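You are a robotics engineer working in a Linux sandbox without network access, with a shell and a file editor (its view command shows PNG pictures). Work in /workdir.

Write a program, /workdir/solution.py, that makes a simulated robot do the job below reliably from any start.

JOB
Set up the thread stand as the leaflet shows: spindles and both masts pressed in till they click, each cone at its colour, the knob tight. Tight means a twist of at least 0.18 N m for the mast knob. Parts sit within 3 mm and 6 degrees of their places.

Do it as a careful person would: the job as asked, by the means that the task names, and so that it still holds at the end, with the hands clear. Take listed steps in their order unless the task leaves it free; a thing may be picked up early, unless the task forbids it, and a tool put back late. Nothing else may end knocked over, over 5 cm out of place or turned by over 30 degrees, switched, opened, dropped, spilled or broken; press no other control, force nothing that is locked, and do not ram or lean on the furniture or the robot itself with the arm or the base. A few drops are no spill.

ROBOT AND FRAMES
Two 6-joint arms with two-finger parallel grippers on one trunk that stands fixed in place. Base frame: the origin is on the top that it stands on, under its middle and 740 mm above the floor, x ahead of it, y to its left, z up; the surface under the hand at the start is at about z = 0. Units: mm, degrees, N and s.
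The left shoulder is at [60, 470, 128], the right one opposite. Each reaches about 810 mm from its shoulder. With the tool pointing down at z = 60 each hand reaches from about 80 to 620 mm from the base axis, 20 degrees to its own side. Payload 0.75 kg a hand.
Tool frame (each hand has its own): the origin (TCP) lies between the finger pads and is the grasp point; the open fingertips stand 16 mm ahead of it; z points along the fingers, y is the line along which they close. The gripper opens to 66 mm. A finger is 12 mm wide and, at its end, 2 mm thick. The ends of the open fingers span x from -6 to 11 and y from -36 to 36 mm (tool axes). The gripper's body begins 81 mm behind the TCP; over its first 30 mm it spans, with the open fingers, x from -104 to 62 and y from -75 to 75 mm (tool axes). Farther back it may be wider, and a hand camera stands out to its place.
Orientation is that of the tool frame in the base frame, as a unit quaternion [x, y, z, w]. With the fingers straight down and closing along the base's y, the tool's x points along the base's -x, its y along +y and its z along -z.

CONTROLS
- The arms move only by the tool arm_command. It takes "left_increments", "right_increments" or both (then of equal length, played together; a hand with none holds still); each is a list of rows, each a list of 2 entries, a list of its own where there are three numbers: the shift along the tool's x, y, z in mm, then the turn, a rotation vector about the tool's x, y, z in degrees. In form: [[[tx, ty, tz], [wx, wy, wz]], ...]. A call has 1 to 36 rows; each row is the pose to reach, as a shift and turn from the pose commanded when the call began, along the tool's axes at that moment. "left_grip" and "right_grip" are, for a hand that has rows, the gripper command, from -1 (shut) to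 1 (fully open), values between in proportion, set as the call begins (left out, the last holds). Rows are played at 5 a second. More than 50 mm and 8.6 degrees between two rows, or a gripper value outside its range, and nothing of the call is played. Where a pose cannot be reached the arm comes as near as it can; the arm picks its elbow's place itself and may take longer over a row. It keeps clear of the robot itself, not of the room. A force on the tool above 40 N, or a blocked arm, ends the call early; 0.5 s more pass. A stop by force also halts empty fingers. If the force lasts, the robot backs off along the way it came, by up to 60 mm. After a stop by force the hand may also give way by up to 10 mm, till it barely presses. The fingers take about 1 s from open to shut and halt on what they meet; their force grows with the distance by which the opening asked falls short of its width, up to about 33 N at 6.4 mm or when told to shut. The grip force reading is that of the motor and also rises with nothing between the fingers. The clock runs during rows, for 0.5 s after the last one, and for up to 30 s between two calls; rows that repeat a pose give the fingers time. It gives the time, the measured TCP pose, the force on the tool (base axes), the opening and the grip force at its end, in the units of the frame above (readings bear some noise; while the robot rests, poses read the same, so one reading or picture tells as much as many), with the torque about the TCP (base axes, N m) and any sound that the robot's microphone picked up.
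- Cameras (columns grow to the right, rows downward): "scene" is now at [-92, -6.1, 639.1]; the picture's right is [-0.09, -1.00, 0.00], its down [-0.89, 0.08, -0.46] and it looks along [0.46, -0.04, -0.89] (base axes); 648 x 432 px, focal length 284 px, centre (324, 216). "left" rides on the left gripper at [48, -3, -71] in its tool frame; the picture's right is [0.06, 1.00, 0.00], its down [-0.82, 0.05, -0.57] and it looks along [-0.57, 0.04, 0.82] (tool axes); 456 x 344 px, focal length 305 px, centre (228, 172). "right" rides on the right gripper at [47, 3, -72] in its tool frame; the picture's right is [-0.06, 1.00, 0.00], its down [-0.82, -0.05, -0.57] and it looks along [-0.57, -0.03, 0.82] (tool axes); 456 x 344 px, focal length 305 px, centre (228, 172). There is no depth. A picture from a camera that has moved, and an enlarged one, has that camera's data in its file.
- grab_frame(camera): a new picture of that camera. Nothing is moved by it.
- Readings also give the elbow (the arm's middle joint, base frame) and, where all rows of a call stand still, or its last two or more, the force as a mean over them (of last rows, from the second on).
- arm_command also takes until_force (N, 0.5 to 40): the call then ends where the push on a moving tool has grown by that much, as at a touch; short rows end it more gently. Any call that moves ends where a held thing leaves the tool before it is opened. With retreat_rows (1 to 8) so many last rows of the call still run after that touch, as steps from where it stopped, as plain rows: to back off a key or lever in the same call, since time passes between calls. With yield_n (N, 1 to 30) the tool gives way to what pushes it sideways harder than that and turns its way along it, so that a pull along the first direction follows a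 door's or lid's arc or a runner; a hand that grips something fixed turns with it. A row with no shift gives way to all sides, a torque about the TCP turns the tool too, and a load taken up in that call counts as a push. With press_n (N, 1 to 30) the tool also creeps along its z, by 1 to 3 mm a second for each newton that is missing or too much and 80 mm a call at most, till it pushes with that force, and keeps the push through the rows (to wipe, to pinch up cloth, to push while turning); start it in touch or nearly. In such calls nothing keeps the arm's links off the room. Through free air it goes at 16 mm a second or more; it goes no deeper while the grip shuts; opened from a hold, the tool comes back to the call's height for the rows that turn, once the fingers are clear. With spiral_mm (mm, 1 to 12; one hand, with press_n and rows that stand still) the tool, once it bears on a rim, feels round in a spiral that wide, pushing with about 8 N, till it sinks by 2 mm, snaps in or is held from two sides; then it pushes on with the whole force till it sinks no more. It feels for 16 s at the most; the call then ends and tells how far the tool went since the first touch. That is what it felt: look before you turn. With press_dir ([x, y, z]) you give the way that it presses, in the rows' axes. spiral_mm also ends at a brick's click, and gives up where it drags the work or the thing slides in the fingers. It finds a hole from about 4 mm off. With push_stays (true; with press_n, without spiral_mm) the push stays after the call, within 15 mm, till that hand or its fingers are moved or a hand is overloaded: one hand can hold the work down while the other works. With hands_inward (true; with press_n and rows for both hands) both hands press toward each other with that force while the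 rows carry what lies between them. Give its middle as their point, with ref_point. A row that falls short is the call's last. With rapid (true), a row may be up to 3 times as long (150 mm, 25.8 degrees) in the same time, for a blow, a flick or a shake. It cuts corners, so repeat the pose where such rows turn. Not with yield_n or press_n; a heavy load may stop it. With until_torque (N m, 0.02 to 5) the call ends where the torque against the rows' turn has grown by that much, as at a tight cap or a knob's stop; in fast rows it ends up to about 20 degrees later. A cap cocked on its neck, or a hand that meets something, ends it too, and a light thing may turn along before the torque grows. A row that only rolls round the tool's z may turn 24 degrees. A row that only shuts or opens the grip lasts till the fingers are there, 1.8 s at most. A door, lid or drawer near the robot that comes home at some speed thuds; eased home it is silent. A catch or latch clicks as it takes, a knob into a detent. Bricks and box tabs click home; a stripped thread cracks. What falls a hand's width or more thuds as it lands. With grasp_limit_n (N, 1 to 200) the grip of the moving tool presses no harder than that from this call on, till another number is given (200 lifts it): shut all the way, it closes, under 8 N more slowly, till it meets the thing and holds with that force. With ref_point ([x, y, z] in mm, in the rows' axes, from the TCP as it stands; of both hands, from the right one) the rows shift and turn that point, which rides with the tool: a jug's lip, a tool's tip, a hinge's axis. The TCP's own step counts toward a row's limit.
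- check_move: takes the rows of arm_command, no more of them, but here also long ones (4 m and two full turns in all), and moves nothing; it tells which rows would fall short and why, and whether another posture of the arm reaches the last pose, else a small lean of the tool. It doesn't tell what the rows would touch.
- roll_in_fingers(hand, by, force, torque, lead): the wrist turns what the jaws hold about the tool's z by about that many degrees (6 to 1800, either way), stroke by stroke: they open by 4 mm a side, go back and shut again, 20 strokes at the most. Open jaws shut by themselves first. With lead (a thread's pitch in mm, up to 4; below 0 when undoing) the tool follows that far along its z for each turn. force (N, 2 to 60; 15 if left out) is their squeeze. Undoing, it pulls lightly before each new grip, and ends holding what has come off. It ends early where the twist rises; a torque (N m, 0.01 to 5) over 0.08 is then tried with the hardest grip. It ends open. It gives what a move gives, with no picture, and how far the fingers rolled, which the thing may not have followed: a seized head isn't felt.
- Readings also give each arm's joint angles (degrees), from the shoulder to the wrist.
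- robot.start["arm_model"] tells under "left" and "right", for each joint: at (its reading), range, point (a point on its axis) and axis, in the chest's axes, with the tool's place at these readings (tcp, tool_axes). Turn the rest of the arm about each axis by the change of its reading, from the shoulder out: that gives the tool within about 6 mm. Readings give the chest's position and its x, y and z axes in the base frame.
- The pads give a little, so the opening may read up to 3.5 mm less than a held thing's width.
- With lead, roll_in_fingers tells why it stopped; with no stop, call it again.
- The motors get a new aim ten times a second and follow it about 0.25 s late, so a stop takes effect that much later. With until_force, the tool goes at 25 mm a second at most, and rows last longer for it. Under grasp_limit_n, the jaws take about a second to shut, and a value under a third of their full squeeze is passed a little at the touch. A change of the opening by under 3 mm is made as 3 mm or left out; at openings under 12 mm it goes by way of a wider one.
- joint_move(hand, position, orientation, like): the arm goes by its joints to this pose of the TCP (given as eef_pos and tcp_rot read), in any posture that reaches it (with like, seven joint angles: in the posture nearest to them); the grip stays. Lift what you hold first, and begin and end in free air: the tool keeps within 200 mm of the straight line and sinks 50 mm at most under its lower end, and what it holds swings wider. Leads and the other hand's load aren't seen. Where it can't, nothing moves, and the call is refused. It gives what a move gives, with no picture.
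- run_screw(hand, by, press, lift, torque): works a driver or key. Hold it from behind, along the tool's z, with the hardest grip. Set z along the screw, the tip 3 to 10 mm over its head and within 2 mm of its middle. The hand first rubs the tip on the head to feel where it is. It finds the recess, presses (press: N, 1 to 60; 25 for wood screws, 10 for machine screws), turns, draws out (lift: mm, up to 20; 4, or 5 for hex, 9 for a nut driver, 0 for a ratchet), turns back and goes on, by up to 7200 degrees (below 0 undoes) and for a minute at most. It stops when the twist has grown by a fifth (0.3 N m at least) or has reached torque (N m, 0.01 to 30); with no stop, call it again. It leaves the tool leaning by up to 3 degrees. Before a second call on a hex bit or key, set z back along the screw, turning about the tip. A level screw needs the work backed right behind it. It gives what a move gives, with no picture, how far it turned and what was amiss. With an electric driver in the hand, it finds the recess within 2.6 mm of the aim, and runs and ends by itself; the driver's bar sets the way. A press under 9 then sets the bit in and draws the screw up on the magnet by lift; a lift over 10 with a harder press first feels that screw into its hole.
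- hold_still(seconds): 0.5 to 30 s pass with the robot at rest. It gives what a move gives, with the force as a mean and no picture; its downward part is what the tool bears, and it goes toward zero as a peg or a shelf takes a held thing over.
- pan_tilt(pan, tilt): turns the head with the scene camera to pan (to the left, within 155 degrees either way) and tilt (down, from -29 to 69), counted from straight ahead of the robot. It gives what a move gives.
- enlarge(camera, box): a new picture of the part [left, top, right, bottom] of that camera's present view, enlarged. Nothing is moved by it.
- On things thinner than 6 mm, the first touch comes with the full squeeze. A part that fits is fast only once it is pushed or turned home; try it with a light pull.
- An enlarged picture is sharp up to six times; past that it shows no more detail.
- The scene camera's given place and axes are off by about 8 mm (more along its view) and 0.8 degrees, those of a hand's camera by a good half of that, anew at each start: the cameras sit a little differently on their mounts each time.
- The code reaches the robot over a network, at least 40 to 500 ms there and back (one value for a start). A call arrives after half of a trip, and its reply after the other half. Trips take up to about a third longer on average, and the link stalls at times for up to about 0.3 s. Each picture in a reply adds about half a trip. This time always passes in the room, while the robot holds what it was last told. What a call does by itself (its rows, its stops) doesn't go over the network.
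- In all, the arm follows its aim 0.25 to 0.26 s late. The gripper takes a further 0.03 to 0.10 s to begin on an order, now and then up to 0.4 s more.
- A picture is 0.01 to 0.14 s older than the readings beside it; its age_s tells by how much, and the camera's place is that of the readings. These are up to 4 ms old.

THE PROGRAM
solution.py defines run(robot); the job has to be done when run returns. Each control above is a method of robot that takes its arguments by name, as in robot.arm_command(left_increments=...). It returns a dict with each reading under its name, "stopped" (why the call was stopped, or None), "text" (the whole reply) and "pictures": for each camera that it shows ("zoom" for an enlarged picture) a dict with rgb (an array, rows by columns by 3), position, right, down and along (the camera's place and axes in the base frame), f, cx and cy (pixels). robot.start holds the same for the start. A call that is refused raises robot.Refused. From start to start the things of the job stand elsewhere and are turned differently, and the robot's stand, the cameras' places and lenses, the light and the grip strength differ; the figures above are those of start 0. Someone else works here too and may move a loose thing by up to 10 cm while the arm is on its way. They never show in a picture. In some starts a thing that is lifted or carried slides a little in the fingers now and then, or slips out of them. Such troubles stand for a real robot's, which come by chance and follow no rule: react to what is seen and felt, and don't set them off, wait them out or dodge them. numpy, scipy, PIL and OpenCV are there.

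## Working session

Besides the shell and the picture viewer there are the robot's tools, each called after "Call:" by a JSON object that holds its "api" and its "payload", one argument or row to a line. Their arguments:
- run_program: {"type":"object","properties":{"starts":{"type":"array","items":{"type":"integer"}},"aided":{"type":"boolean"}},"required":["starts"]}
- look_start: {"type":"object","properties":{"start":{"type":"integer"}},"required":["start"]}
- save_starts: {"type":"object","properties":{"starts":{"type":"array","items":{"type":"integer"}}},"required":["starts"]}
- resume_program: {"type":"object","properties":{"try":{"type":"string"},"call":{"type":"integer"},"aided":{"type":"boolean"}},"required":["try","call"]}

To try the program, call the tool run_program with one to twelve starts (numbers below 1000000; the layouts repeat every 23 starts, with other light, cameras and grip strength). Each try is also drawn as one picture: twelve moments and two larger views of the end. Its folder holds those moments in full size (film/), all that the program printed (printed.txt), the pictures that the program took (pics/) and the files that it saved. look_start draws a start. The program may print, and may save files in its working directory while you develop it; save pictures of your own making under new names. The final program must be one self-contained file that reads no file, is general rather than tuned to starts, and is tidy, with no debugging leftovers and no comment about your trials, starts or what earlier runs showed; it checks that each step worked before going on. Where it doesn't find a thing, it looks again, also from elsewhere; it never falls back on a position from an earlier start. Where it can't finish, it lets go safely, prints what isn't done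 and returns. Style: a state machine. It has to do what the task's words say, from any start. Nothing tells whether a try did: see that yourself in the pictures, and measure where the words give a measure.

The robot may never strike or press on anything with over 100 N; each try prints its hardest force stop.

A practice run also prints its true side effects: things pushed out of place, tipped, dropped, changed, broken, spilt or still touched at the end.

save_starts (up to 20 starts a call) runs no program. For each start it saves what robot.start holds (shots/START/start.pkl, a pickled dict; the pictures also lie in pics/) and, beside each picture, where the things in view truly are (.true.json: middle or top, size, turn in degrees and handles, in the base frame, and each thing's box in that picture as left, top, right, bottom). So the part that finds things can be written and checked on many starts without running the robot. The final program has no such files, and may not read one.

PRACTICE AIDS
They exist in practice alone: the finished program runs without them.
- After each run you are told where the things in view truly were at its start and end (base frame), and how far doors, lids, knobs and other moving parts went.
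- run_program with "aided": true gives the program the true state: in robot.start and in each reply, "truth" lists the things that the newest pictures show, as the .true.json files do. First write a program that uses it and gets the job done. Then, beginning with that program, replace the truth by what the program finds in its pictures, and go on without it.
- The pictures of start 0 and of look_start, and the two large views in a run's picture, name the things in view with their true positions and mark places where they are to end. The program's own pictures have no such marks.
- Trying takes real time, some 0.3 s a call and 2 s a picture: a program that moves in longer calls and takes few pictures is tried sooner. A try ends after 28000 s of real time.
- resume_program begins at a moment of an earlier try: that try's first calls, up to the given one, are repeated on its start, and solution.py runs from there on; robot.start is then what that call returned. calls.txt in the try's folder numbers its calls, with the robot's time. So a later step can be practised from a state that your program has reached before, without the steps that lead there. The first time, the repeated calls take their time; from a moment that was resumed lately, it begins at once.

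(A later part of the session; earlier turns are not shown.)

View /workdir/runs/064_start186/film.png

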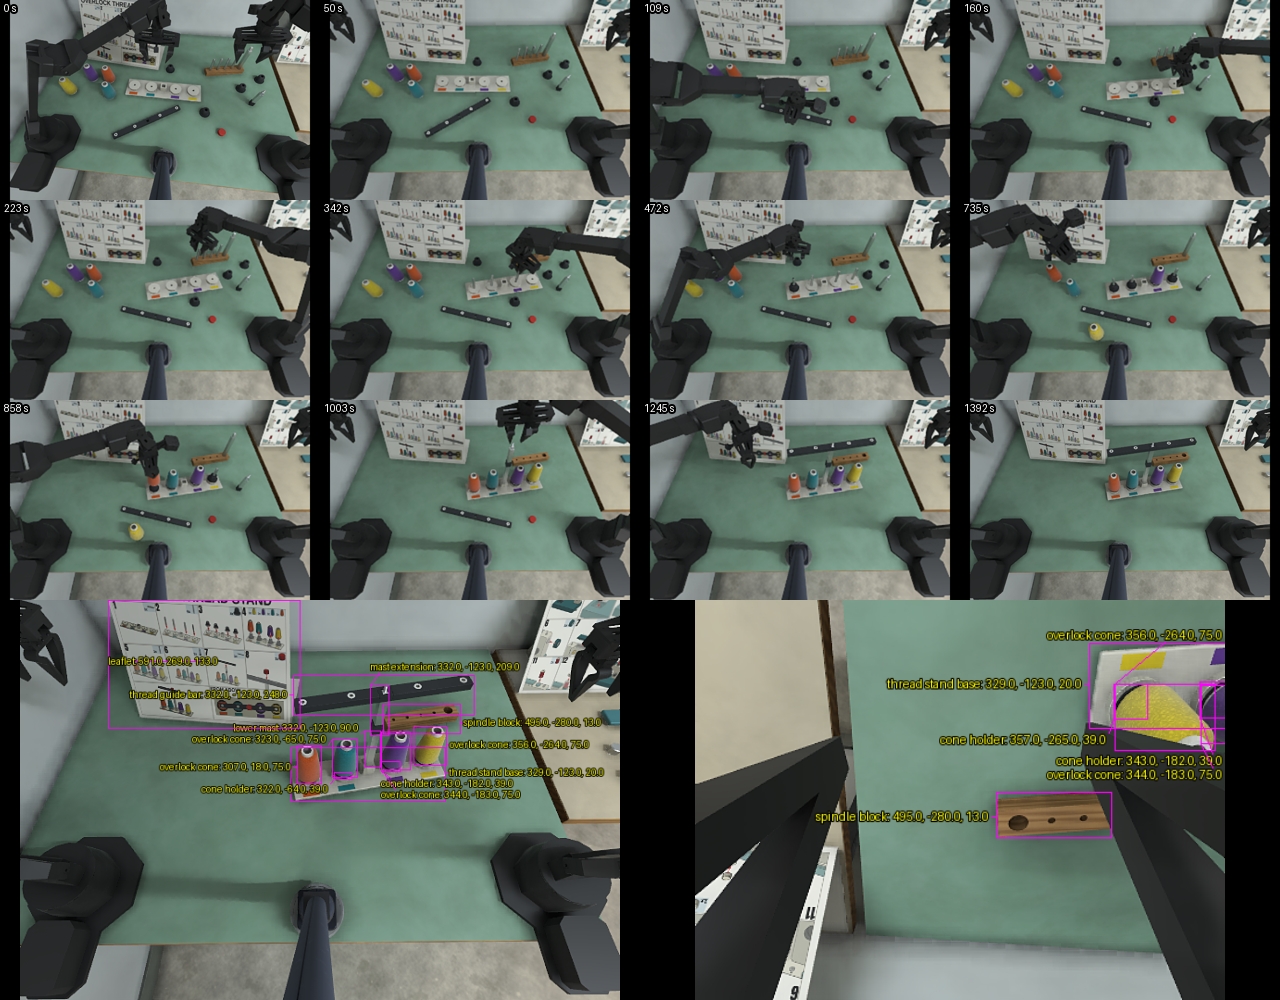

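```bash
cd /workdir && sed -n 1,138p src/g_plan.py
```

```text
# ---------------------------------------------------------------- planning hand moves

WALL_ROOM = 85.0                    # the upper arm's corner keeps this far from a wall
SHOULDER_ROOM = 116.0               # the controller keeps the hand this far from its shoulder
PARK = {"left": tool_down((330, 440, 300), -10 * DEG), "right": tool_down((300, -450, 290), 10 * DEG)}
CRUISE = 135.0                      # long ways are taken at a height that clears any loose part
HEADINGS = np.arange(24) * 15 * DEG
TILTS = np.array([0, 10, 20, -15, 30, -30, 40, -40, 50]) * DEG


def clearance(hand, T, opening, obstacles, load=None):
    """How near the arm comes to anything with its tool at T; far below zero if it cannot be there."""
    q = inverse(hand, T)
    if joint_margin(q) < 0:
        return -100.0
    corner, elbow, wrist, _ = links(hand, q)
    if obstacles.wall_distance[cells(corner)] < WALL_ROOM:
        return -100.0
    points = apply(T, hand_points(round(opening)))
    if load is not None:
        points = np.vstack([points, apply(T, load)])
    forearm = obstacles.clearance(np.linspace(elbow, wrist, 10), 90) - 38
    rail = apply(T, skin(RAIL))
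    shoulder = (norm(rail[:, :2] - SHOULDER[hand][:2]) + np.maximum(rail[:, 2] - 200, 0)).min() - SHOULDER_ROOM
    table = min(3 * points[:, 2].min() + 4, points[:len(PALM), 2].min() + 1)
    return min(obstacles.clearance(points), forearm, shoulder, table)


def strain(hand, T):
    """A cost for joints near the ends of their ranges."""
    room = joint_room(inverse(hand, T)) / DEG
    return float(np.sum(np.maximum(1 - room / (20, 10, 30, 40, 20, 50, 12), 0) ** 2 * (1, 1, 3, 1, 1, 1, 2)))


def find_route(hand, A, B, opening, obstacles, load=None, margin=16.0):
    """Poses to pass through from A to B that keep clear of everything; a load stays upright."""
    ends = [(T, clearance(hand, T, opening, obstacles, load)) for T in (A, B)]

    def needed(T):
        return min(margin, *[room - 1.5 + 0.15 * max(norm((T - end)[:3, 3]) - 25 * (room < 4), 0)
                             for end, room in ends])

    def passable(P, Q):
        poses = between(P, Q, np.linspace(0, 1, int(effort(P, Q) / 16) + 2))
        joints = [inverse(hand, T) for T in poses]
        if any(q is None for q in joints) or np.abs(np.diff(joints, axis=0)).max() > 25 * DEG:
            return False
        order = np.argsort(np.arange(len(poses)) * 0.618 % 1)[::-1]
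        return all(clearance(hand, poses[i], opening, obstacles, load) >= needed(poses[i]) for i in order)

    def ways_up(T):
        ways = [shifted(T, UP * rise) for rise in (20, 45, 80, 130, 190)]
        return [T] + list(itertools.takewhile(lambda P: passable(T, P), ways))

    def cost(vias):
        lowest = [apply(T, [TIPS] if load is None else load)[:, 2].min() for T in vias]
        return length([A, *vias, B]) + min(gap(A, B), 300) / 100 * np.maximum(CRUISE - np.array(lowest), 0).sum()

    starts, goals = ways_up(A), ways_up(B)
    for P, Q in sorted(itertools.product(starts, goals), key=cost):
        if passable(P, Q):
            return [P] * (P is not A) + [Q] + [B] * (Q is not B)
    random = np.random.default_rng(0)
    trees = [[[A, P] for P in starts[-2:]], [[B, Q] for Q in goals[-2:]]]
    for attempt in range(400):
        middle = between(A, B, [random.uniform()])[0]
        scatter = min(40 + 2 * attempt, 160)
        R = rot_z(random.uniform(-np.pi, np.pi) * min(0.2 + attempt / 40, 1)) @ middle[:3, :3]
        if load is None and attempt % 2:
            R = tool_down((0, 0, 0), heading_of(pose(R=R)))[:3, :3]
        via = pose([*(middle[:2, 3] + random.normal(0, scatter, 2)), random.uniform(150, 370)], R)
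        if clearance(hand, via, opening, obstacles, load) < margin:
            continue
        joined = []
        for tree in trees:
            nearest = sorted(tree, key=lambda way: length(way + [via]))[:4]
            joined.append(next((way for way in nearest if passable(way[-1], via)), None))
            if joined[-1]:
                tree.append(joined[-1] + [via])
        if all(joined):
            return joined[0][1:] + [via] + joined[1][::-1]
    raise Setback(f"the {hand} hand found no clear way")


def length(poses):
    return sum(effort(P, Q) for P, Q in zip(poses, poses[1:]))


def holding(kind, spin, tilt):
    """The tool's pose in a part's frame when it holds the part."""
    T = tool_down((0, 0, 0), spin, tilt)
    return shifted(T, UP * kind.grip - apply(T, PAD))


def grasp(P, kind, spin, tilt):
    """The tool's pose on a part at P, drawn back as far as the fingertips need to clear the table."""
    T = P @ holding(kind, spin, tilt)
    lowest = apply(T, finger_points(0, 1, back=16))[:, 2].min()
    return backed(T, max(1 - lowest, 0) / max(-T[2, 2], 0.5))


def wide_for(kind):
    return min(kind.width + 20, 64)


def backed(T, by):
    """The tool drawn back along its own axis."""
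    return T @ pose((0, 0, -by))


def stand_off(kind):
    """How far the hand stays back from a part to look at it."""
    return kind.height - kind.grip + 28


def best_spin(hand, kind, P, tilt, rise, obstacles, extra=None):
    """The best way round to hold a part at P, open, back off and be higher by rise; (cost, spin)."""
    best = (np.inf, None)
    if norm(P[:2, 3] - SHOULDER[hand][:2]) > 605 + 200 * abs(np.sin(tilt)):
        return best
    for spin in np.arange(kind.sides) * 2 * np.pi / kind.sides if kind.sides else HEADINGS:
        T = P @ holding(kind, spin, tilt)
        if abs(T[2, 1]) > 0.15 or T[2, 2] > -0.4:
            continue
        T = grasp(P, kind, spin, tilt)
        poses = [T, backed(T, stand_off(kind)), shifted(T, UP * rise)]
        if min(joint_margin(inverse(hand, S)) for S in poses) < 2 * DEG:
            continue
        cost = max(strain(hand, S) for S in poses) + obstacles.dislike(T) + (extra(T) if extra else 0)
        if cost < best[0]:
            room = min(clearance(hand, S, wide_for(kind), obstacles) for S in poses)
            cost += max(1 - room / 20, 0) ** 2 * 3 + (0 if room > 4 else 5 if room > 0.5 else np.inf)
            best = min(best, (cost, spin), key=lambda b: b[0])
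    return best
```

```bash
cd /workdir && ls && wc -l src/*.py && cat build.py && ls runs | tail -20
```

```text
build.py
cal.pkl
cal2.pkl
dm.py
e1.py
ed.py
exp
geo.py
h0.txt
h9.txt
log.txt
mk2.py
mk_set.py
mont.py
mounts.pkl
off.py
ov.py
pics
pnp.pkl
pnp2.pkl
runs
sb.py
sets
sets2
shots
sim_a.txt
sim_b.txt
sl.py
solution.py
src
src_bak10
src_bak11
src_bak12
src_bak13
src_bak14
src_bak15
src_bak7
src_bak8
src_bak9
start0
t1.py
t2.py
t_base.py
t_c.py
t_cal.py
t_cal2.py
t_chg.py
t_chk.py
t_chk2.py
t_chk3.py
t_chk4.py
t_chk5.py
t_chk6.py
t_col.py
t_cone.py
t_drops.py
t_edge.py
t_edge2.py
t_fall.py
t_fall2.py
t_fin.py
t_free.py
t_fric.py
t_geo.py
t_geo2.py
t_grip.py
t_h2.py
t_h3.py
t_h4.py
t_h5.py
t_held.py
t_held2.py
t_hit.py
t_hole.py
t_hunt.py
t_id.py
t_kin.py
t_lean.py
t_list.py
t_near.py
t_off.py
t_ov.py
t_plan.py
t_res.py
t_rev.py
t_route.py
t_sight.py
t_sim.py
t_st.py
t_stack.py
t_stack2.py
t_sur.py
t_top.py
t_tr.py
t_tr2.py
t_tr3.py
t_tr4.py
t_tr5.py
t_tr6.py
t_up.py
t_upq.py
t_wall.py
t_why.py
t_wr.py
t_yaw.py
t_z.py
tl.py
u1.txt
u2.txt
unused.py
view
worlds.pkl
worlds_old.pkl
   196 src/a_core.py
   305 src/b_fit.py
   279 src/c_shapes.py
    81 src/d_rig.py
   241 src/e_arm.py
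   410 src/f_world.py
   586 src/g_plan.py
   613 src/h_job.py
    36 src/i_dev.py
    15 src/kin0.py
    77 src/v0.py
    39 src/xlib.py
  2878 total
"""build.py [exp/main.py ...] [--final] : concatenates src modules (+ experiment) into solution.py"""
import sys,glob
final='--final' in sys.argv
files=sorted(glob.glob('/workdir/src/[a-z]_*.py'))+[a for a in sys.argv[1:] if not a.startswith('--')]
text=''.join(open(f).read() for f in files)
if final: text=''.join(l for l in text.splitlines(True) if '#DEV' not in l)
compile(text,'solution.py','exec')
open('/workdir/solution.py','w').write(text); print(len(text.splitlines()),'lines')
056_start175
057_start173
058_start165
059_start165
060_start165
061_start165
062_start165
063_start165
064_start176
064_start177
064_start178
064_start179
064_start180
064_start181
064_start182
064_start183
064_start184
064_start185
064_start186
064_start187
```

```bash
cd /workdir && cat src/h_job.py
```

```text
# ---------------------------------------------------------------- the state machine

HEAD_POSES = [(0, 62), (10, 58), (-10, 58)]     # pan and tilt, in degrees
TIGHT = 0.23                                    # N m, a margin over what the job asks


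def wiggles(attempt):
    """Where to try a part that sticks, in mm, mm and degrees from its place: near it, then on wider rings."""
    if attempt % 3 == 0:
        return [(0, 0, 0), (1.3, 0, 3), (-1.3, 0, -3), (0, 1.3, 0), (0, -1.3, 0)]
    radius, count = (2.0, 7) if attempt % 3 == 1 else (3.2, 10)
    angles = attempt + np.arange(count) * 2 * np.pi / count
    return [(0, 0, 0)] + [(radius * np.cos(a), radius * np.sin(a), 2 * (-1) ** i) for i, a in enumerate(angles)]


class Job:
    """Each state does one step, checks that it worked, and returns the next state.

    begin -> survey -> calibrate -> choose, which leads to one of these, and they back to it:
        make_room <-> haul                  slide the base within reach
        pick -> place, replan, inspect      carry a part to its place, or out of the way
        press, tighten                      make it fast
        hunt, review, tip_over              deal with a part that has moved or fallen
    A setback leads to recover -> survey, too many of them to give_up or let_go. The last state is finish.
    """

    MOST_STEPS = 400
    MOST_SETBACKS = 9   # without another part getting home in between

    def __init__(self, robot):
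        self.rig, self.world = Rig(robot), World()
        self.head_poses = itertools.cycle(HEAD_POSES)
        self.overview = None        # the latest picture of the whole table
        self.was_short = False      # whether a part was missing in it
        self.complete = None        # the last picture before it with no part missing
        self.lost_at = None         # where a part was last known to be
        self.hunts = 0              # how many have been in vain
        self.calibrated_at = None   # the base's pose when the arms were last calibrated on it
        self.base_goal = None       # where the base is being slid to
        self.pull = self.carry = None
        self.held = None            # the pose of the carried part in the tool's frame
        self.doubtful = None        # a part that may or may not be in its place on the stand
        self.guessed = []           # where the part that is being hunted may be
        self.busy = None            # the hand that set out last
        self.hopeless = False       # whether there have been too many setbacks to go on

    def run(self, state):
        setbacks, ways_out = [], iter([self.recover, self.recover, self.let_go])
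        for step in itertools.count():
            if step == self.MOST_STEPS:
                self.hopeless, state = True, self.recover
            dump(self, state)  #DEV
            clicks = self.rig.clicks
            try:
                state = state()
            except SETBACKS as setback:
                if not isinstance(setback, Setback): import traceback; log("CRASH", traceback.format_exc()); print("CRASH")  #DEV
                print(f"{state.__name__}: {setback}")
                log("SETBACK", state.__name__, setback)  #DEV
                setbacks.append(sum(t.home for t in self.world.fitted))
                if self.busy:
                    self.world.shunned = self.world.shunned[-3:] + [self.rig.arms[self.busy].pose()]
                self.hopeless |= setbacks.count(setbacks[-1]) >= self.MOST_SETBACKS
                state = next(ways_out, None) if self.hopeless else self.recover
            if self.rig.clicks < clicks:
                self.world.undo_click()
            if state is None:
                break
        pickle.dump(TRACE, open("trace.pkl", "wb"))  #DEV
        self.report()

    # ------------------------------------------------------------ states

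    def begin(self):
        self.turn_head()
        for hand, arm in self.rig.arms.items():
            arm.swing(PARK[hand], 66)
        return self.survey

    def survey(self):
        self.look_over()
        if self.calibrated_at is None:
            return self.calibrate
        has_moved = effort(self.calibrated_at, self.world.base.pose) > 30
        return self.calibrate if has_moved and not self.world.fitted else self.choose

    def calibrate(self):
        calibration, world = self.rig.calibration, self.world
        calibration.base_has_moved(world.base.pose)
        calibration.add(self.overview, Fit([self.overview], base_shape, world.base.pose, spread(5, 12, DEG, 0.03)))
        for arm in self.rig.arms.values():
            self.calibrate_arm(arm, thorough=self.calibrated_at is None)
        log("calibration", calibration.residuals, calibration.x[-3:], *[calibration.offsets(h) / DEG for h in HANDS], *[calibration.x[calibration.MOUNT[h]][:3] for h in HANDS])  #DEV
        self.overview.pose = calibration.camera("scene", self.overview.reported)
        self.calibrated_at = calibration.base()
        world.wall_distance = None
        world.survey(self.overview)
        return self.choose

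    def choose(self):
        world, self.guessed = self.world, []
        if self.held is not None:
            return self.replan
        if self.doubtful:
            return self.inspect
        unfinished = next((t for t in world.fitted if not t.home), None)
        if unfinished:
            return self.tighten if unfinished.kind is KNOB else self.press
        if due(world) is None:
            return self.finish
        parts = [t for t in world.racked() + world.loose if t.kind is due(world)]
        if not parts or (world.missing() and not self.hunts):
            return self.hunt if self.hunts < 3 else self.give_up
        if any(thing.suspect for thing in parts):
            return self.review
        if any(t.kind is BAR and not is_upright(t.pose) for t in world.loose):
            return self.tip_over
        if due(world) in (SPINDLE, HOLDER) and (self.base_goal is not None or not workable(world.base.pose, 14)):
            return self.make_room
        self.carry = (None if world.fitted else plan_clearing(world)) or plan_fitting(world, parts)
        return self.pick

    def hunt(self):
        """Looks for a missing part, which may have fallen over or onto something."""
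        self.look_over()
        for thing in self.world.missing()[:1]:
            if not any(self.examine(guess, 0.6 - 0.08 * self.hunts) for guess in self.guesses(thing)):
                self.hunts += 1
                raise Setback(f"the {thing} is nowhere to be seen")
        self.hunts = 0
        return self.choose

    def review(self):
        """Has a close look at a part that may have rolled on, or that a hand did not find as the overview shows it."""
        thing = next(t for t in self.world.loose if t.suspect and t.kind is due(self.world))
        thing.suspect, self.lost_at = False, thing.middle()
        if not self.examine(thing) and not thing.is_astray():
            self.world.put(thing)
        return self.choose

    def tip_over(self):
        """Lays the guide bar flat after it has fallen onto its edge."""
        bar = next(t for t in self.world.loose if t.kind is BAR)
        hand, (above, hold, lifted, leant, away) = plan_tipping(bar, self.world.obstacles(bar))
        arm = self.rig.arms[hand]
        self.travel(arm, above, 30)
        self.world.forget(bar)
        self.lost_at = bar.middle()
        arm.ease(hold, (14, 4, 0), -hold[:3, 2])
        self.grip(arm, bar, BAR.height)
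        arm.glide(lifted, leant, step=8)
        arm.set_opening(28)
        arm.glide(away, step=8)
        self.lost_at = apply(leant, TIPS)
        return self.survey

    def make_room(self):
        """Plans the next pull on the base, or first clears a part out of its way."""
        move = None if self.base_goal is None else Move(self.world, self.base_goal)
        if move is None or move.pulls is None:
            move = plan_move(self.world)
        self.base_goal = move.goal if move.pulls else None
        if not move.pulls:
            return self.survey
        if not move.in_the_way:
            self.pull = move.pulls[0]
            return self.haul
        for thing in move.in_the_way:
            self.carry = plan_set_aside(self.world, thing, move.end, move.swept())
            if self.carry:
                return self.pick
        raise Setback(f"there is no room to set the {move.in_the_way[0]} aside")

    def haul(self):
        pull, base, arm = self.pull, self.world.base, self.rig.arms[self.pull.hand]
        self.travel(arm, backed(base.pose @ pull.grip, 45), 66)
        self.sight_base(self.look(arm, base), 8)
        poses = [base.pose @ inv(pull.poses[0]) @ B @ pull.grip for B in pull.poses]
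        arm.ease(poses[0], (24, 14, 0), -poses[0][:3, 2])
        self.grip(arm, base, 2 * SEAT_RADIUS)
        way = (poses[-1] - poses[0])[:3, 3] / gap(poses[-1], poses[0])
        arm.haul(poses[1:], way * (10 + 8 * abs(way @ base.pose[:3, 0])) + UP * 4)
        uncovered = footprint(base.pose, BASE.solids, 15)
        reached = min(poses, key=lambda T: gap(T, arm.pose()))
        astray = (apply(arm.pose(), PAD) - apply(reached, PAD)) * (1, 1, 0)
        self.world.move_base(shifted(reached @ inv(pull.grip), astray))
        self.world.bare |= uncovered
        arm.set_opening(66)
        arm.glide(backed(arm.pose(), 55))
        self.sight_base(self.look(arm, base), 20, about=apply(arm.pose(), PAD))
        return self.make_room

    def pick(self):
        carry, thing = self.carry, self.carry.thing
        kind, arm, at = thing.kind, self.rig.arms[carry.hand], thing.pose @ flat(0, 0, carry.pick_spin)
        log("pick", thing, thing.pose[:3, 3], "lean %.0f" % (lean_of(at) / DEG), "to", carry.seat, carry.goal[:3, 3], "lean %.0f" % (lean_of(carry.goal) / DEG), carry.hand, "tilt %.0f %.0f" % (carry.pick_tilt / DEG, carry.tilt / DEG), "cost %.1f" % carry.cost)  #DEV

        def tool(back=0.0):
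            return backed(grasp(at, kind, 0, carry.pick_tilt), back)
        self.travel(arm, tool(stand_off(kind)), wide_for(kind))
        at = self.sight_part(arm, thing, at, 14)
        arm.glide(tool(stand_off(kind) - 10), tool(9), step=10)
        at = self.sight_part(arm, thing, at, 4)
        arm.ease(tool(), (4, 0), -arm.pose()[:3, 2])
        arm.settle(tool(), 1.5)
        if kind in CLICK_IN and at[2, 2] < 0.5 and thing.middle()[2] < 12:
            arm.feel_down(6)    # a thin rod lying on the table is held well only with the fingertips right down
        if arm.touches():
            arm.relax()
        self.grip(arm, thing, kind.width)
        x, _, z = apply(holding(kind, 0, carry.pick_tilt) @ inv(arm.pose()) @ at, UP * kind.grip) - UP * kind.grip
        log("      held", twist(holding(kind, 0, carry.pick_tilt) @ inv(arm.pose()) @ at) / np.r_[1, 1, 1, DEG, DEG, DEG])  #DEV
        self.held = inv(holding(kind, 0, carry.tilt)) @ pose((x, 0, z))
        self.world.take(thing)
        arm.glide(shifted(arm.pose(), UP * carry.rise_at_pick()), step=6)
        return self.place

    def place(self):
        carry, thing = self.carry, self.carry.thing
        kind, arm, clicks = thing.kind, self.rig.arms[carry.hand], self.rig.clicks

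        def target(rise=0.0):
            goal = carry.goal if carry.seat is None else seated(kind, self.world.base.pose, carry.seat)
            return shifted(goal @ flat(0, 0, carry.place_spin) @ inv(self.held), UP * rise)
        self.travel(arm, target(carry.rise_at_goal()))
        support = self.world.fitted[-1] if kind in (BAR, KNOB) and carry.seat is not None else self.world.base
        for _ in range(5):
            view = self.look(arm, support)
            if is_upright(thing.pose):
                self.sight_held(arm, view)
            if carry.seat is not None and support.kind is BASE:
                self.sight_base(view, 3)
            elif support.kind is BAR and support.shows_in(view) and not self.is_in_place(view, support):
                raise Setback(f"the {support} is not where it was")
            if gap(arm.pose(), target()) < 10 and arm.pose()[2, 3] > target(carry.depth() + 6)[2, 3]:
                self.lower(arm, target(), carry.depth())
                if support.kind is BAR and is_upright(thing.pose):  # the stud may have pushed it up the fingers
                    self.sight_held(arm, self.look(arm, thing))
                short = arm.pose()[2, 3] - target()[2, 3]
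                if self.rig.clicks > clicks or short < (kind.drop if carry.depth() else 25):
                    break
                arm.glide(shifted(arm.pose(), UP * (carry.rise_at_goal() - short)), step=8)
            else:
                arm.glide(target(carry.rise_at_goal()), step=6)
        else:
            raise Setback(f"the {thing} does not go into its place")
        arm.relax()
        thing.pose, thing.seat, thing.slot = target() @ self.held, carry.seat, carry.slot
        thing.home = carry.seat is not None and self.rig.clicks > clicks
        self.carry, self.held, self.doubtful = None, None, None if carry.seat is None else thing
        self.world.put(thing)
        arm.set_opening(wide_for(kind))
        arm.glide(backed(arm.pose(), stand_off(kind) - 8), step=10)
        if self.doubtful and self.is_in_place(self.look(arm, thing), thing):
            self.accept(thing)
        if not is_upright(carry.goal) and not self.examine(thing):
            self.lost_at = thing.middle()
            raise Setback(f"the {thing} has rolled away")
        return self.choose

    def replan(self):
        """Finds another way to set down the part in hand: where it was going, else where it came from."""
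        carry, thing = self.carry, self.carry.thing
        if carry.seat is not None:
            carry.goal = seated(thing.kind, self.world.base.pose, carry.seat)
        carry.tries += 1
        if carry.tries > 2 or not carry.plan_placing(self.world.obstacles()):
            self.carry = plan_putting_down(self.world, carry)
        return self.place

    def inspect(self):
        """Looks at the place where the doubtful part should be."""
        thing = self.doubtful
        thing.pose = seated(thing.kind, self.world.base.pose, thing.seat)
        for hand, T in plan_inspection(thing, self.world.obstacles(thing)):
            self.travel(self.rig.arms[hand], T, 66)
            if self.is_in_place(self.look(self.rig.arms[hand], thing), thing):
                self.accept(thing)
                return self.choose
        self.world.fitted = [t for t in self.world.fitted if t is not thing]
        self.doubtful = None
        raise Setback(f"the {thing} is not in its place")

    def press(self):
        thing = next(t for t in self.world.fitted if not t.home)

        def top():
            return apply(seated(thing.kind, self.world.base.pose, thing.seat), UP * (thing.kind.height + 1))
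        hand, T = plan_press(top(), self.world.obstacles(thing), self.busy)
        log("press", thing, hand)  #DEV
< truncated lines 293-324 >
...e=0.15)
            if self.rig.clicks < clicks:
                self.hopeless = True    # they cannot be pressed together through the knob
                raise Setback("the masts have come apart")
            knob.home = bool(resists) and arm.wring(TIGHT + 0.05) >= TIGHT
            arm.relax()
            arm.set_opening(44)
            if knob.home:
                self.doubtful = None
                arm.glide(shifted(arm.pose(), UP * 22), step=8)
                return self.choose
        raise Setback("the knob does not come tight")

    def recover(self):
        """Draws the busy hand out of trouble; it keeps a part that it still holds."""
        if self.busy is None:
            return self.finish if self.hopeless else self.survey
        arm, carry = self.rig.arms[self.busy], self.carry
        arm.relax()
        if self.held is None and carry:
            self.carry, self.lost_at = None, carry.thing.middle()
            self.world.forget(carry.thing)
        elif self.held is not None and arm.opening() < 0.7 * carry.thing.kind.width:
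            self.held = self.carry = self.world.carried = None
            self.lost_at = arm.pose()[:3, 3] * (1, 1, 0)
            if carry.seat is not None and gap(arm.pose(), carry.goal) < 90:
                self.doubtful = Thing(carry.thing.kind, carry.goal, carry.thing.colour, seat=carry.seat)
        if self.held is not None:
            rise = carry.goal[2, 3] + carry.rise_at_goal() - (arm.pose() @ self.held)[2, 3]
            if rise > 3 and gap(arm.pose() @ self.held, carry.goal) < 30:
                arm.glide(shifted(arm.pose(), UP * rise), step=8)
        else:
            arm.set_opening(min(max(arm.opening() + 16, 30), 66))
            if clearance(arm.hand, arm.pose(), arm.opening(), self.obstacles()) < 12:
                self.back_off(arm)
        return self.give_up if self.hopeless else self.survey

    def give_up(self):
        """Sets down what is in hand and parks."""
        if self.held is not None:
            self.carry = plan_putting_down(self.world, self.carry)
            self.place()
        return self.finish

    def let_go(self):
        """The last resort: lowers the part in hand onto whatever is below it and opens the fingers."""
        if self.held is not None:
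            arm = self.rig.arms[self.carry.hand]
            arm.feel_down(apply(arm.pose() @ self.held, self.carry.thing.kind.skin)[:, 2].min())
            arm.set_opening(wide_for(self.carry.thing.kind))
            self.held = None
            self.back_off(arm)
        return self.finish

    def finish(self):
        for arm in self.rig.arms.values():
            self.park(arm)
        return None

    def report(self):
        undone = [f"{len(seats_for(kind)) - done} x {kind.name}" for kind in ORDER
                  if (done := sum(t.kind is kind and t.home for t in self.world.fitted)) < len(seats_for(kind))]
        print("Not done: " + ", ".join(undone) if undone else "The thread stand is set up.")

    # ------------------------------------------------------------ moving

    def obstacles(self):
        """The obstacles for a way, with a part taken to be wherever it may be."""
        maybe = self.guessed + [self.doubtful] * bool(self.doubtful)
        return Obstacles(self.world.things() + maybe, self.world.wall_distance)

    def park(self, arm):
        if effort(arm.pose(), PARK[arm.hand]) > 40:
            self.travel(arm, PARK[arm.hand], parking=True)

    def travel(self, arm, T, opening=None, parking=False, margin=16.0):
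        """Takes a hand to T by a clear way, with the other one parked."""
        if not parking:
            self.park(next(other for other in self.rig.arms.values() if other is not arm))
        carrying = self.held is not None and arm.hand == self.carry.hand
        load = apply(self.held, self.carry.thing.kind.skin) if carrying else None
        widest = max(arm.opening(), opening or 0)
        self.busy = arm.hand
        route = find_route(arm.hand, arm.pose(), T, widest, self.obstacles(), load, margin)
        arm.glide(*route, step=28 if carrying else 36, opening=opening)

    def back_off(self, arm):
        ways = [backed(arm.pose(), by) for by in (45, 30, 15)] + [shifted(arm.pose(), UP * by) for by in (30, 15)]
        arm.glide(next((T for T in ways if joint_margin(inverse(arm.hand, T)) > -5 * DEG), arm.pose()), step=10)

    def grip(self, arm, thing, width):
        if abs(arm.set_opening(0) - width + 1) > 3.5:
            raise Setback(f"the fingers did not get hold of the {thing}")

    def lower(self, arm, T, depth):
        """Lowers the held part into its place, wiggling it if it sticks."""
        clicks = self.rig.clicks
        arm.ease(T, (depth + 9, depth + 3))
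        arm.settle(shifted(T, UP * (depth + 3)))
        kind, offsets, about = self.carry.thing.kind, wiggles(self.carry.lowerings) if depth else [], T @ self.held
        self.carry.lowerings += 1
        for _ in range(16 + len(offsets)):
            short, sticks = arm.pose()[2, 3] - T[2, 3], arm.force()[2] > arm.TOUCH
            if self.rig.clicks > clicks or short < (kind.drop - 1 if sticks else 0.7) or (sticks and not offsets):
                break
            if sticks:
                x, y, yaw = offsets.pop(0)
                S = about @ flat(x, y, yaw * DEG * bool(kind.sides)) @ inv(self.held)
                arm.glide(shifted(S, UP * (short - 4)), step=6)
            else:
                arm.ease(T, [-0.5 if short < 9 else max(short - (7 if short > depth else 22), 5)])

    def accept(self, thing):
        """Books a part as being in its place; one that has to click or be tightened is not home yet."""
        self.doubtful, thing.home = None, thing.home or thing.kind not in CLICK_IN + (KNOB,)
        if thing not in self.world.fitted:
            self.world.put(thing)

    # ------------------------------------------------------------ looking

    def look(self, arm, at):
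        view = arm.look(spare=0 if self.held is None else 6)
        for thing in self.world.things():
            if not thing.same(at):
                thing.hide_in(view)
        return view

    def turn_head(self):
        pan, tilt = next(self.head_poses)
        self.rig.call("pan_tilt", pan=pan, tilt=tilt)
        self.overview = self.complete = None

    def look_over(self):
        """Surveys the table with the hands out of the way; if that fails, the head turns for the next go."""
        for arm in self.rig.arms.values():
            self.park(arm)
        if self.overview and not self.was_short:
            self.complete = self.overview
        self.overview = self.rig.overview()
        try:
            self.world.survey(self.overview)
        except Setback:
            self.turn_head()
            raise
        self.was_short = bool(self.world.missing())
        for thing in self.world.loose:
            where_lost = self.lost_at is not None and norm((thing.middle() - self.lost_at)[:2]) < 30
            thing.suspect = where_lost or not is_upright(thing.pose)

    def looks_at(self, point, count, distances):
        """Views of a point from the hand that is nearest to it."""
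        for hand in sorted(HANDS, key=lambda hand: norm(point - SHOULDER[hand])):
            poses = plan_looks(hand, [point], self.obstacles(), count, 25, distances)
            for T in poses:
                self.travel(self.rig.arms[hand], T, 66)
                yield self.rig.arms[hand].look()
            if poses:
                return

    def outlooks(self):
        """Views to hunt in, each with an earlier one to compare it with: the overview, then the hands' views."""
        for arm in self.rig.arms.values():
            arm.hide_in(self.overview)
        yield from ((self.overview, earlier) for earlier in dict.fromkeys([self.complete, None]))
        start = self.world.base.middle() if self.lost_at is None else self.lost_at
        points = [np.array([x, y, 0.0]) for x in (130, 370, 600) for y in (-420, -140, 140, 420)]
        for point in [start] + sorted(points, key=lambda point: norm(point - start)):
            yield from ((view, None) for view in self.looks_at(point, 1 + (point is start), (250, 330)))

    def guesses(self, thing):
        """Where a missing part may be: in a hole under where it was lost, then view by view, and no place twice."""
        self.guessed = [Thing(thing.kind, mouth @ pose(-UP * depth)) for mouth, depth in self.world.holes(thing.kind)]
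        tried = [t for t in self.guessed if self.lost_at is not None and gap(t.pose, pose(self.lost_at)) < 20]
        yield from tried
        for view, earlier in self.outlooks():
            fresh = [guess for guess in self.world.hunt(view, thing, earlier)
                     if all(norm(guess.middle() - t.middle()) > 25 for t in tried)][:3]
            tried += fresh
            self.guessed += fresh
            yield from fresh

    def examine(self, thing, least=0.45):
        """Finds a loose part's pose from close by, from three sides; forgets the part if it is not there."""
        world, middle = self.world, thing.middle()
        world.forget(thing)
        world.put(thing)
        views = list(self.looks_at(middle, 3, 150 + thing.kind.height / 4 + np.array([0, 40])))
        world.forget(thing)
        for view in views:
            world.hide_in(view)
        fit = views and identify(views, thing.kind, middle, world.holes(thing.kind))
        if fit: [note("examine_" + thing.kind.name.split()[-1], view, fit.shape, thing.pose, fit) for view in views]  #DEV
        if not fit or fit.quality < least or fit.count < 25:
            return False
        thing.pose = levelled(thing.kind, fit.pose)
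        world.put(thing)
        return True

    def calibrate_arm(self, arm, thorough):
        calibration, base, views = self.rig.calibration, self.world.base, []
        targets = apply(base.pose, [(x, 0, SEAT_TOP) for x in (-110, -50, 0, 50, 110)])
        for T in plan_looks(arm.hand, targets, self.world.obstacles(), 7 if thorough else 3, 35):
            self.travel(arm, T, 66, margin=32)
            view = self.look(arm, base)
            swing = np.array([0, 0, 0, 11, 11, 9]) * DEG * (1 if thorough else 0.3)
            guess = search(view, base_shape, base.pose, swing, about=view.pose, step=5)[0][0]
            fit = Fit([view], base_shape, guess, spread(10, 15, 3 * DEG, 3 * DEG), reaches=(16, 12, 8, 5, 3, 2, 2))
            note("calib", view, base_shape, base.pose, fit)  #DEV
            views.append(view)
            if fit.quality > 0.55 and fit.count > 60:
                calibration.add(view, fit)
                self.world.move_base(calibration.base())
        if thorough:
            view = views[0]
            view.rgb, view.blurred, view.pose = np.max([v.rgb for v in views], 0), {}, calibration.mount(arm.hand)
            view.cover[:] = -np.inf
            guess = search(view, open_fingers_shape, np.eye(4), (9, 9, 9, 0, 0, 0), step=4)[0][0]
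            fit = Fit([view], open_fingers_shape, guess, spread(3, 3, 0.5 * DEG, 0.5 * DEG))
            note("fingers", view, open_fingers_shape, np.eye(4), fit)  #DEV
            if fit.quality > 0.5:
                calibration.add(view, fit, of_base=False)
                self.world.move_base(calibration.base())

    def sight_base(self, view, span, about=None):
        base = self.world.base
        if not base.shows_in(view):
            return
        pivot = base.pose if about is None else pose((*about[:2], 0))
        fit = locate(view, base_shape, base.pose, (span, span, 0, 0, 0, span * 0.008 * (about is not None)),
                     spread(min(span, 5), yaw=min(span, 5) / 200), pivot)
        note("base", view, base_shape, base.pose, fit)  #DEV
        if fit.quality < 0.45:
            raise Setback("the base is not where it was")
        self.world.move_base(fit.pose)

    def sight_part(self, arm, thing, at, span):
        """The pose of a part that stands within span of at, as the hand's camera sees it."""
        if not is_upright(at):
            return at
        kind, view = thing.kind, self.look(arm, thing)
        yaw = span * {BAR: 0.004, MAST: 0.005, EXTENSION: 0.025}.get(kind, 0)
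        loose = spread(3, kind.width / 12, 0.3 * DEG, yaw, kind.grip)
        fit = locate(view, kind.shape, at, (span, span, 0, 0, 0, yaw), loose)
        note(kind.name.split()[-1], view, kind.shape, at, fit)  #DEV
        if kind is KNOB and fit.quality > 0.3 and has_hole(view, fit.pose @ UPTURNED):
            thing.pose, self.carry = fit.pose @ UPTURNED, None
            raise Setback("the knob is upside down")
        if fit.quality < (0.42 if span > 4 else 0.3):
            raise Setback(f"the {thing} is not where it was")
        return levelled(kind, fit.pose)

    def is_in_place(self, view, thing):
        """Whether a part is seen on the stand. One high on the mast also tells where to aim the next."""
        kind = thing.kind
        fit = locate(view, kind.shape, thing.pose, (3, 3, 0, 0, 0, 0), spread(2, 2, DEG, 0.03 * bool(kind.sides)))
        note("placed_" + kind.name.split()[-1], view, kind.shape, thing.pose, fit)  #DEV
        error = (fit.pose - thing.pose)[:3, 3]
        is_there = fit.quality > 0.42 and abs(error[2]) < (8 if kind is KNOB else 4)
        if is_there and kind in (EXTENSION, BAR):
            self.world.move_base(shifted(self.world.base.pose, error * (1, 1, 0)))
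        return is_there

    def sight_held(self, arm, view):
        """Finds how the part sits in the fingers: as before, or slid along them."""
        kind, before = self.carry.thing.kind, arm.pose() @ self.held

        def fit_from(x, z, slack):
            guess = before @ pose((x, 0, z + kind.grip), rot_y(0.4 * DEG * x)) @ pose(-UP * kind.grip)
            pitch = 4 * DEG if kind is BAR else (0.8 + 0.8 * slack) * DEG
            loose = spread((slack, 0.6), slack, (0.7 * DEG, pitch), 0.01 * bool(kind.sides), kind.grip)
            fit = Fit([view], kind.shape, guess, loose, reaches=(8, 5, 3, 3))
            x, _, z = apply(inv(before) @ fit.pose, UP * kind.grip) - UP * kind.grip
            fit.quality -= 0.25 * abs(x) / kind.width + 0.015 * max(z, 0)   # it is likelier to have slid down
            return fit
        fit = fit_from(0, 0, 0.9)
        if fit.quality < 0.82:
            across, down = int(kind.width / 13), min(kind.height - kind.grip + 4, 34)
            slides = itertools.product(4.5 * np.arange(-across, across + 1), np.arange(6.5, -down, -2.5))
            slid = max((fit_from(x, z, 1.5) for x, z in slides), key=lambda fit: fit.quality)
            fit = slid if slid.quality > fit.quality + 0.1 else fit
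        note("held_" + kind.name.split()[-1], view, kind.shape, before, fit)  #DEV
        if fit.quality > 0.42:
            self.held = inv(arm.pose()) @ fit.pose
        view.hide(apply(arm.pose() @ self.held, kind.skin))


def run(robot):
    if resume(robot): return  #DEV
    job = Job(robot)
    job.run(job.begin)
```

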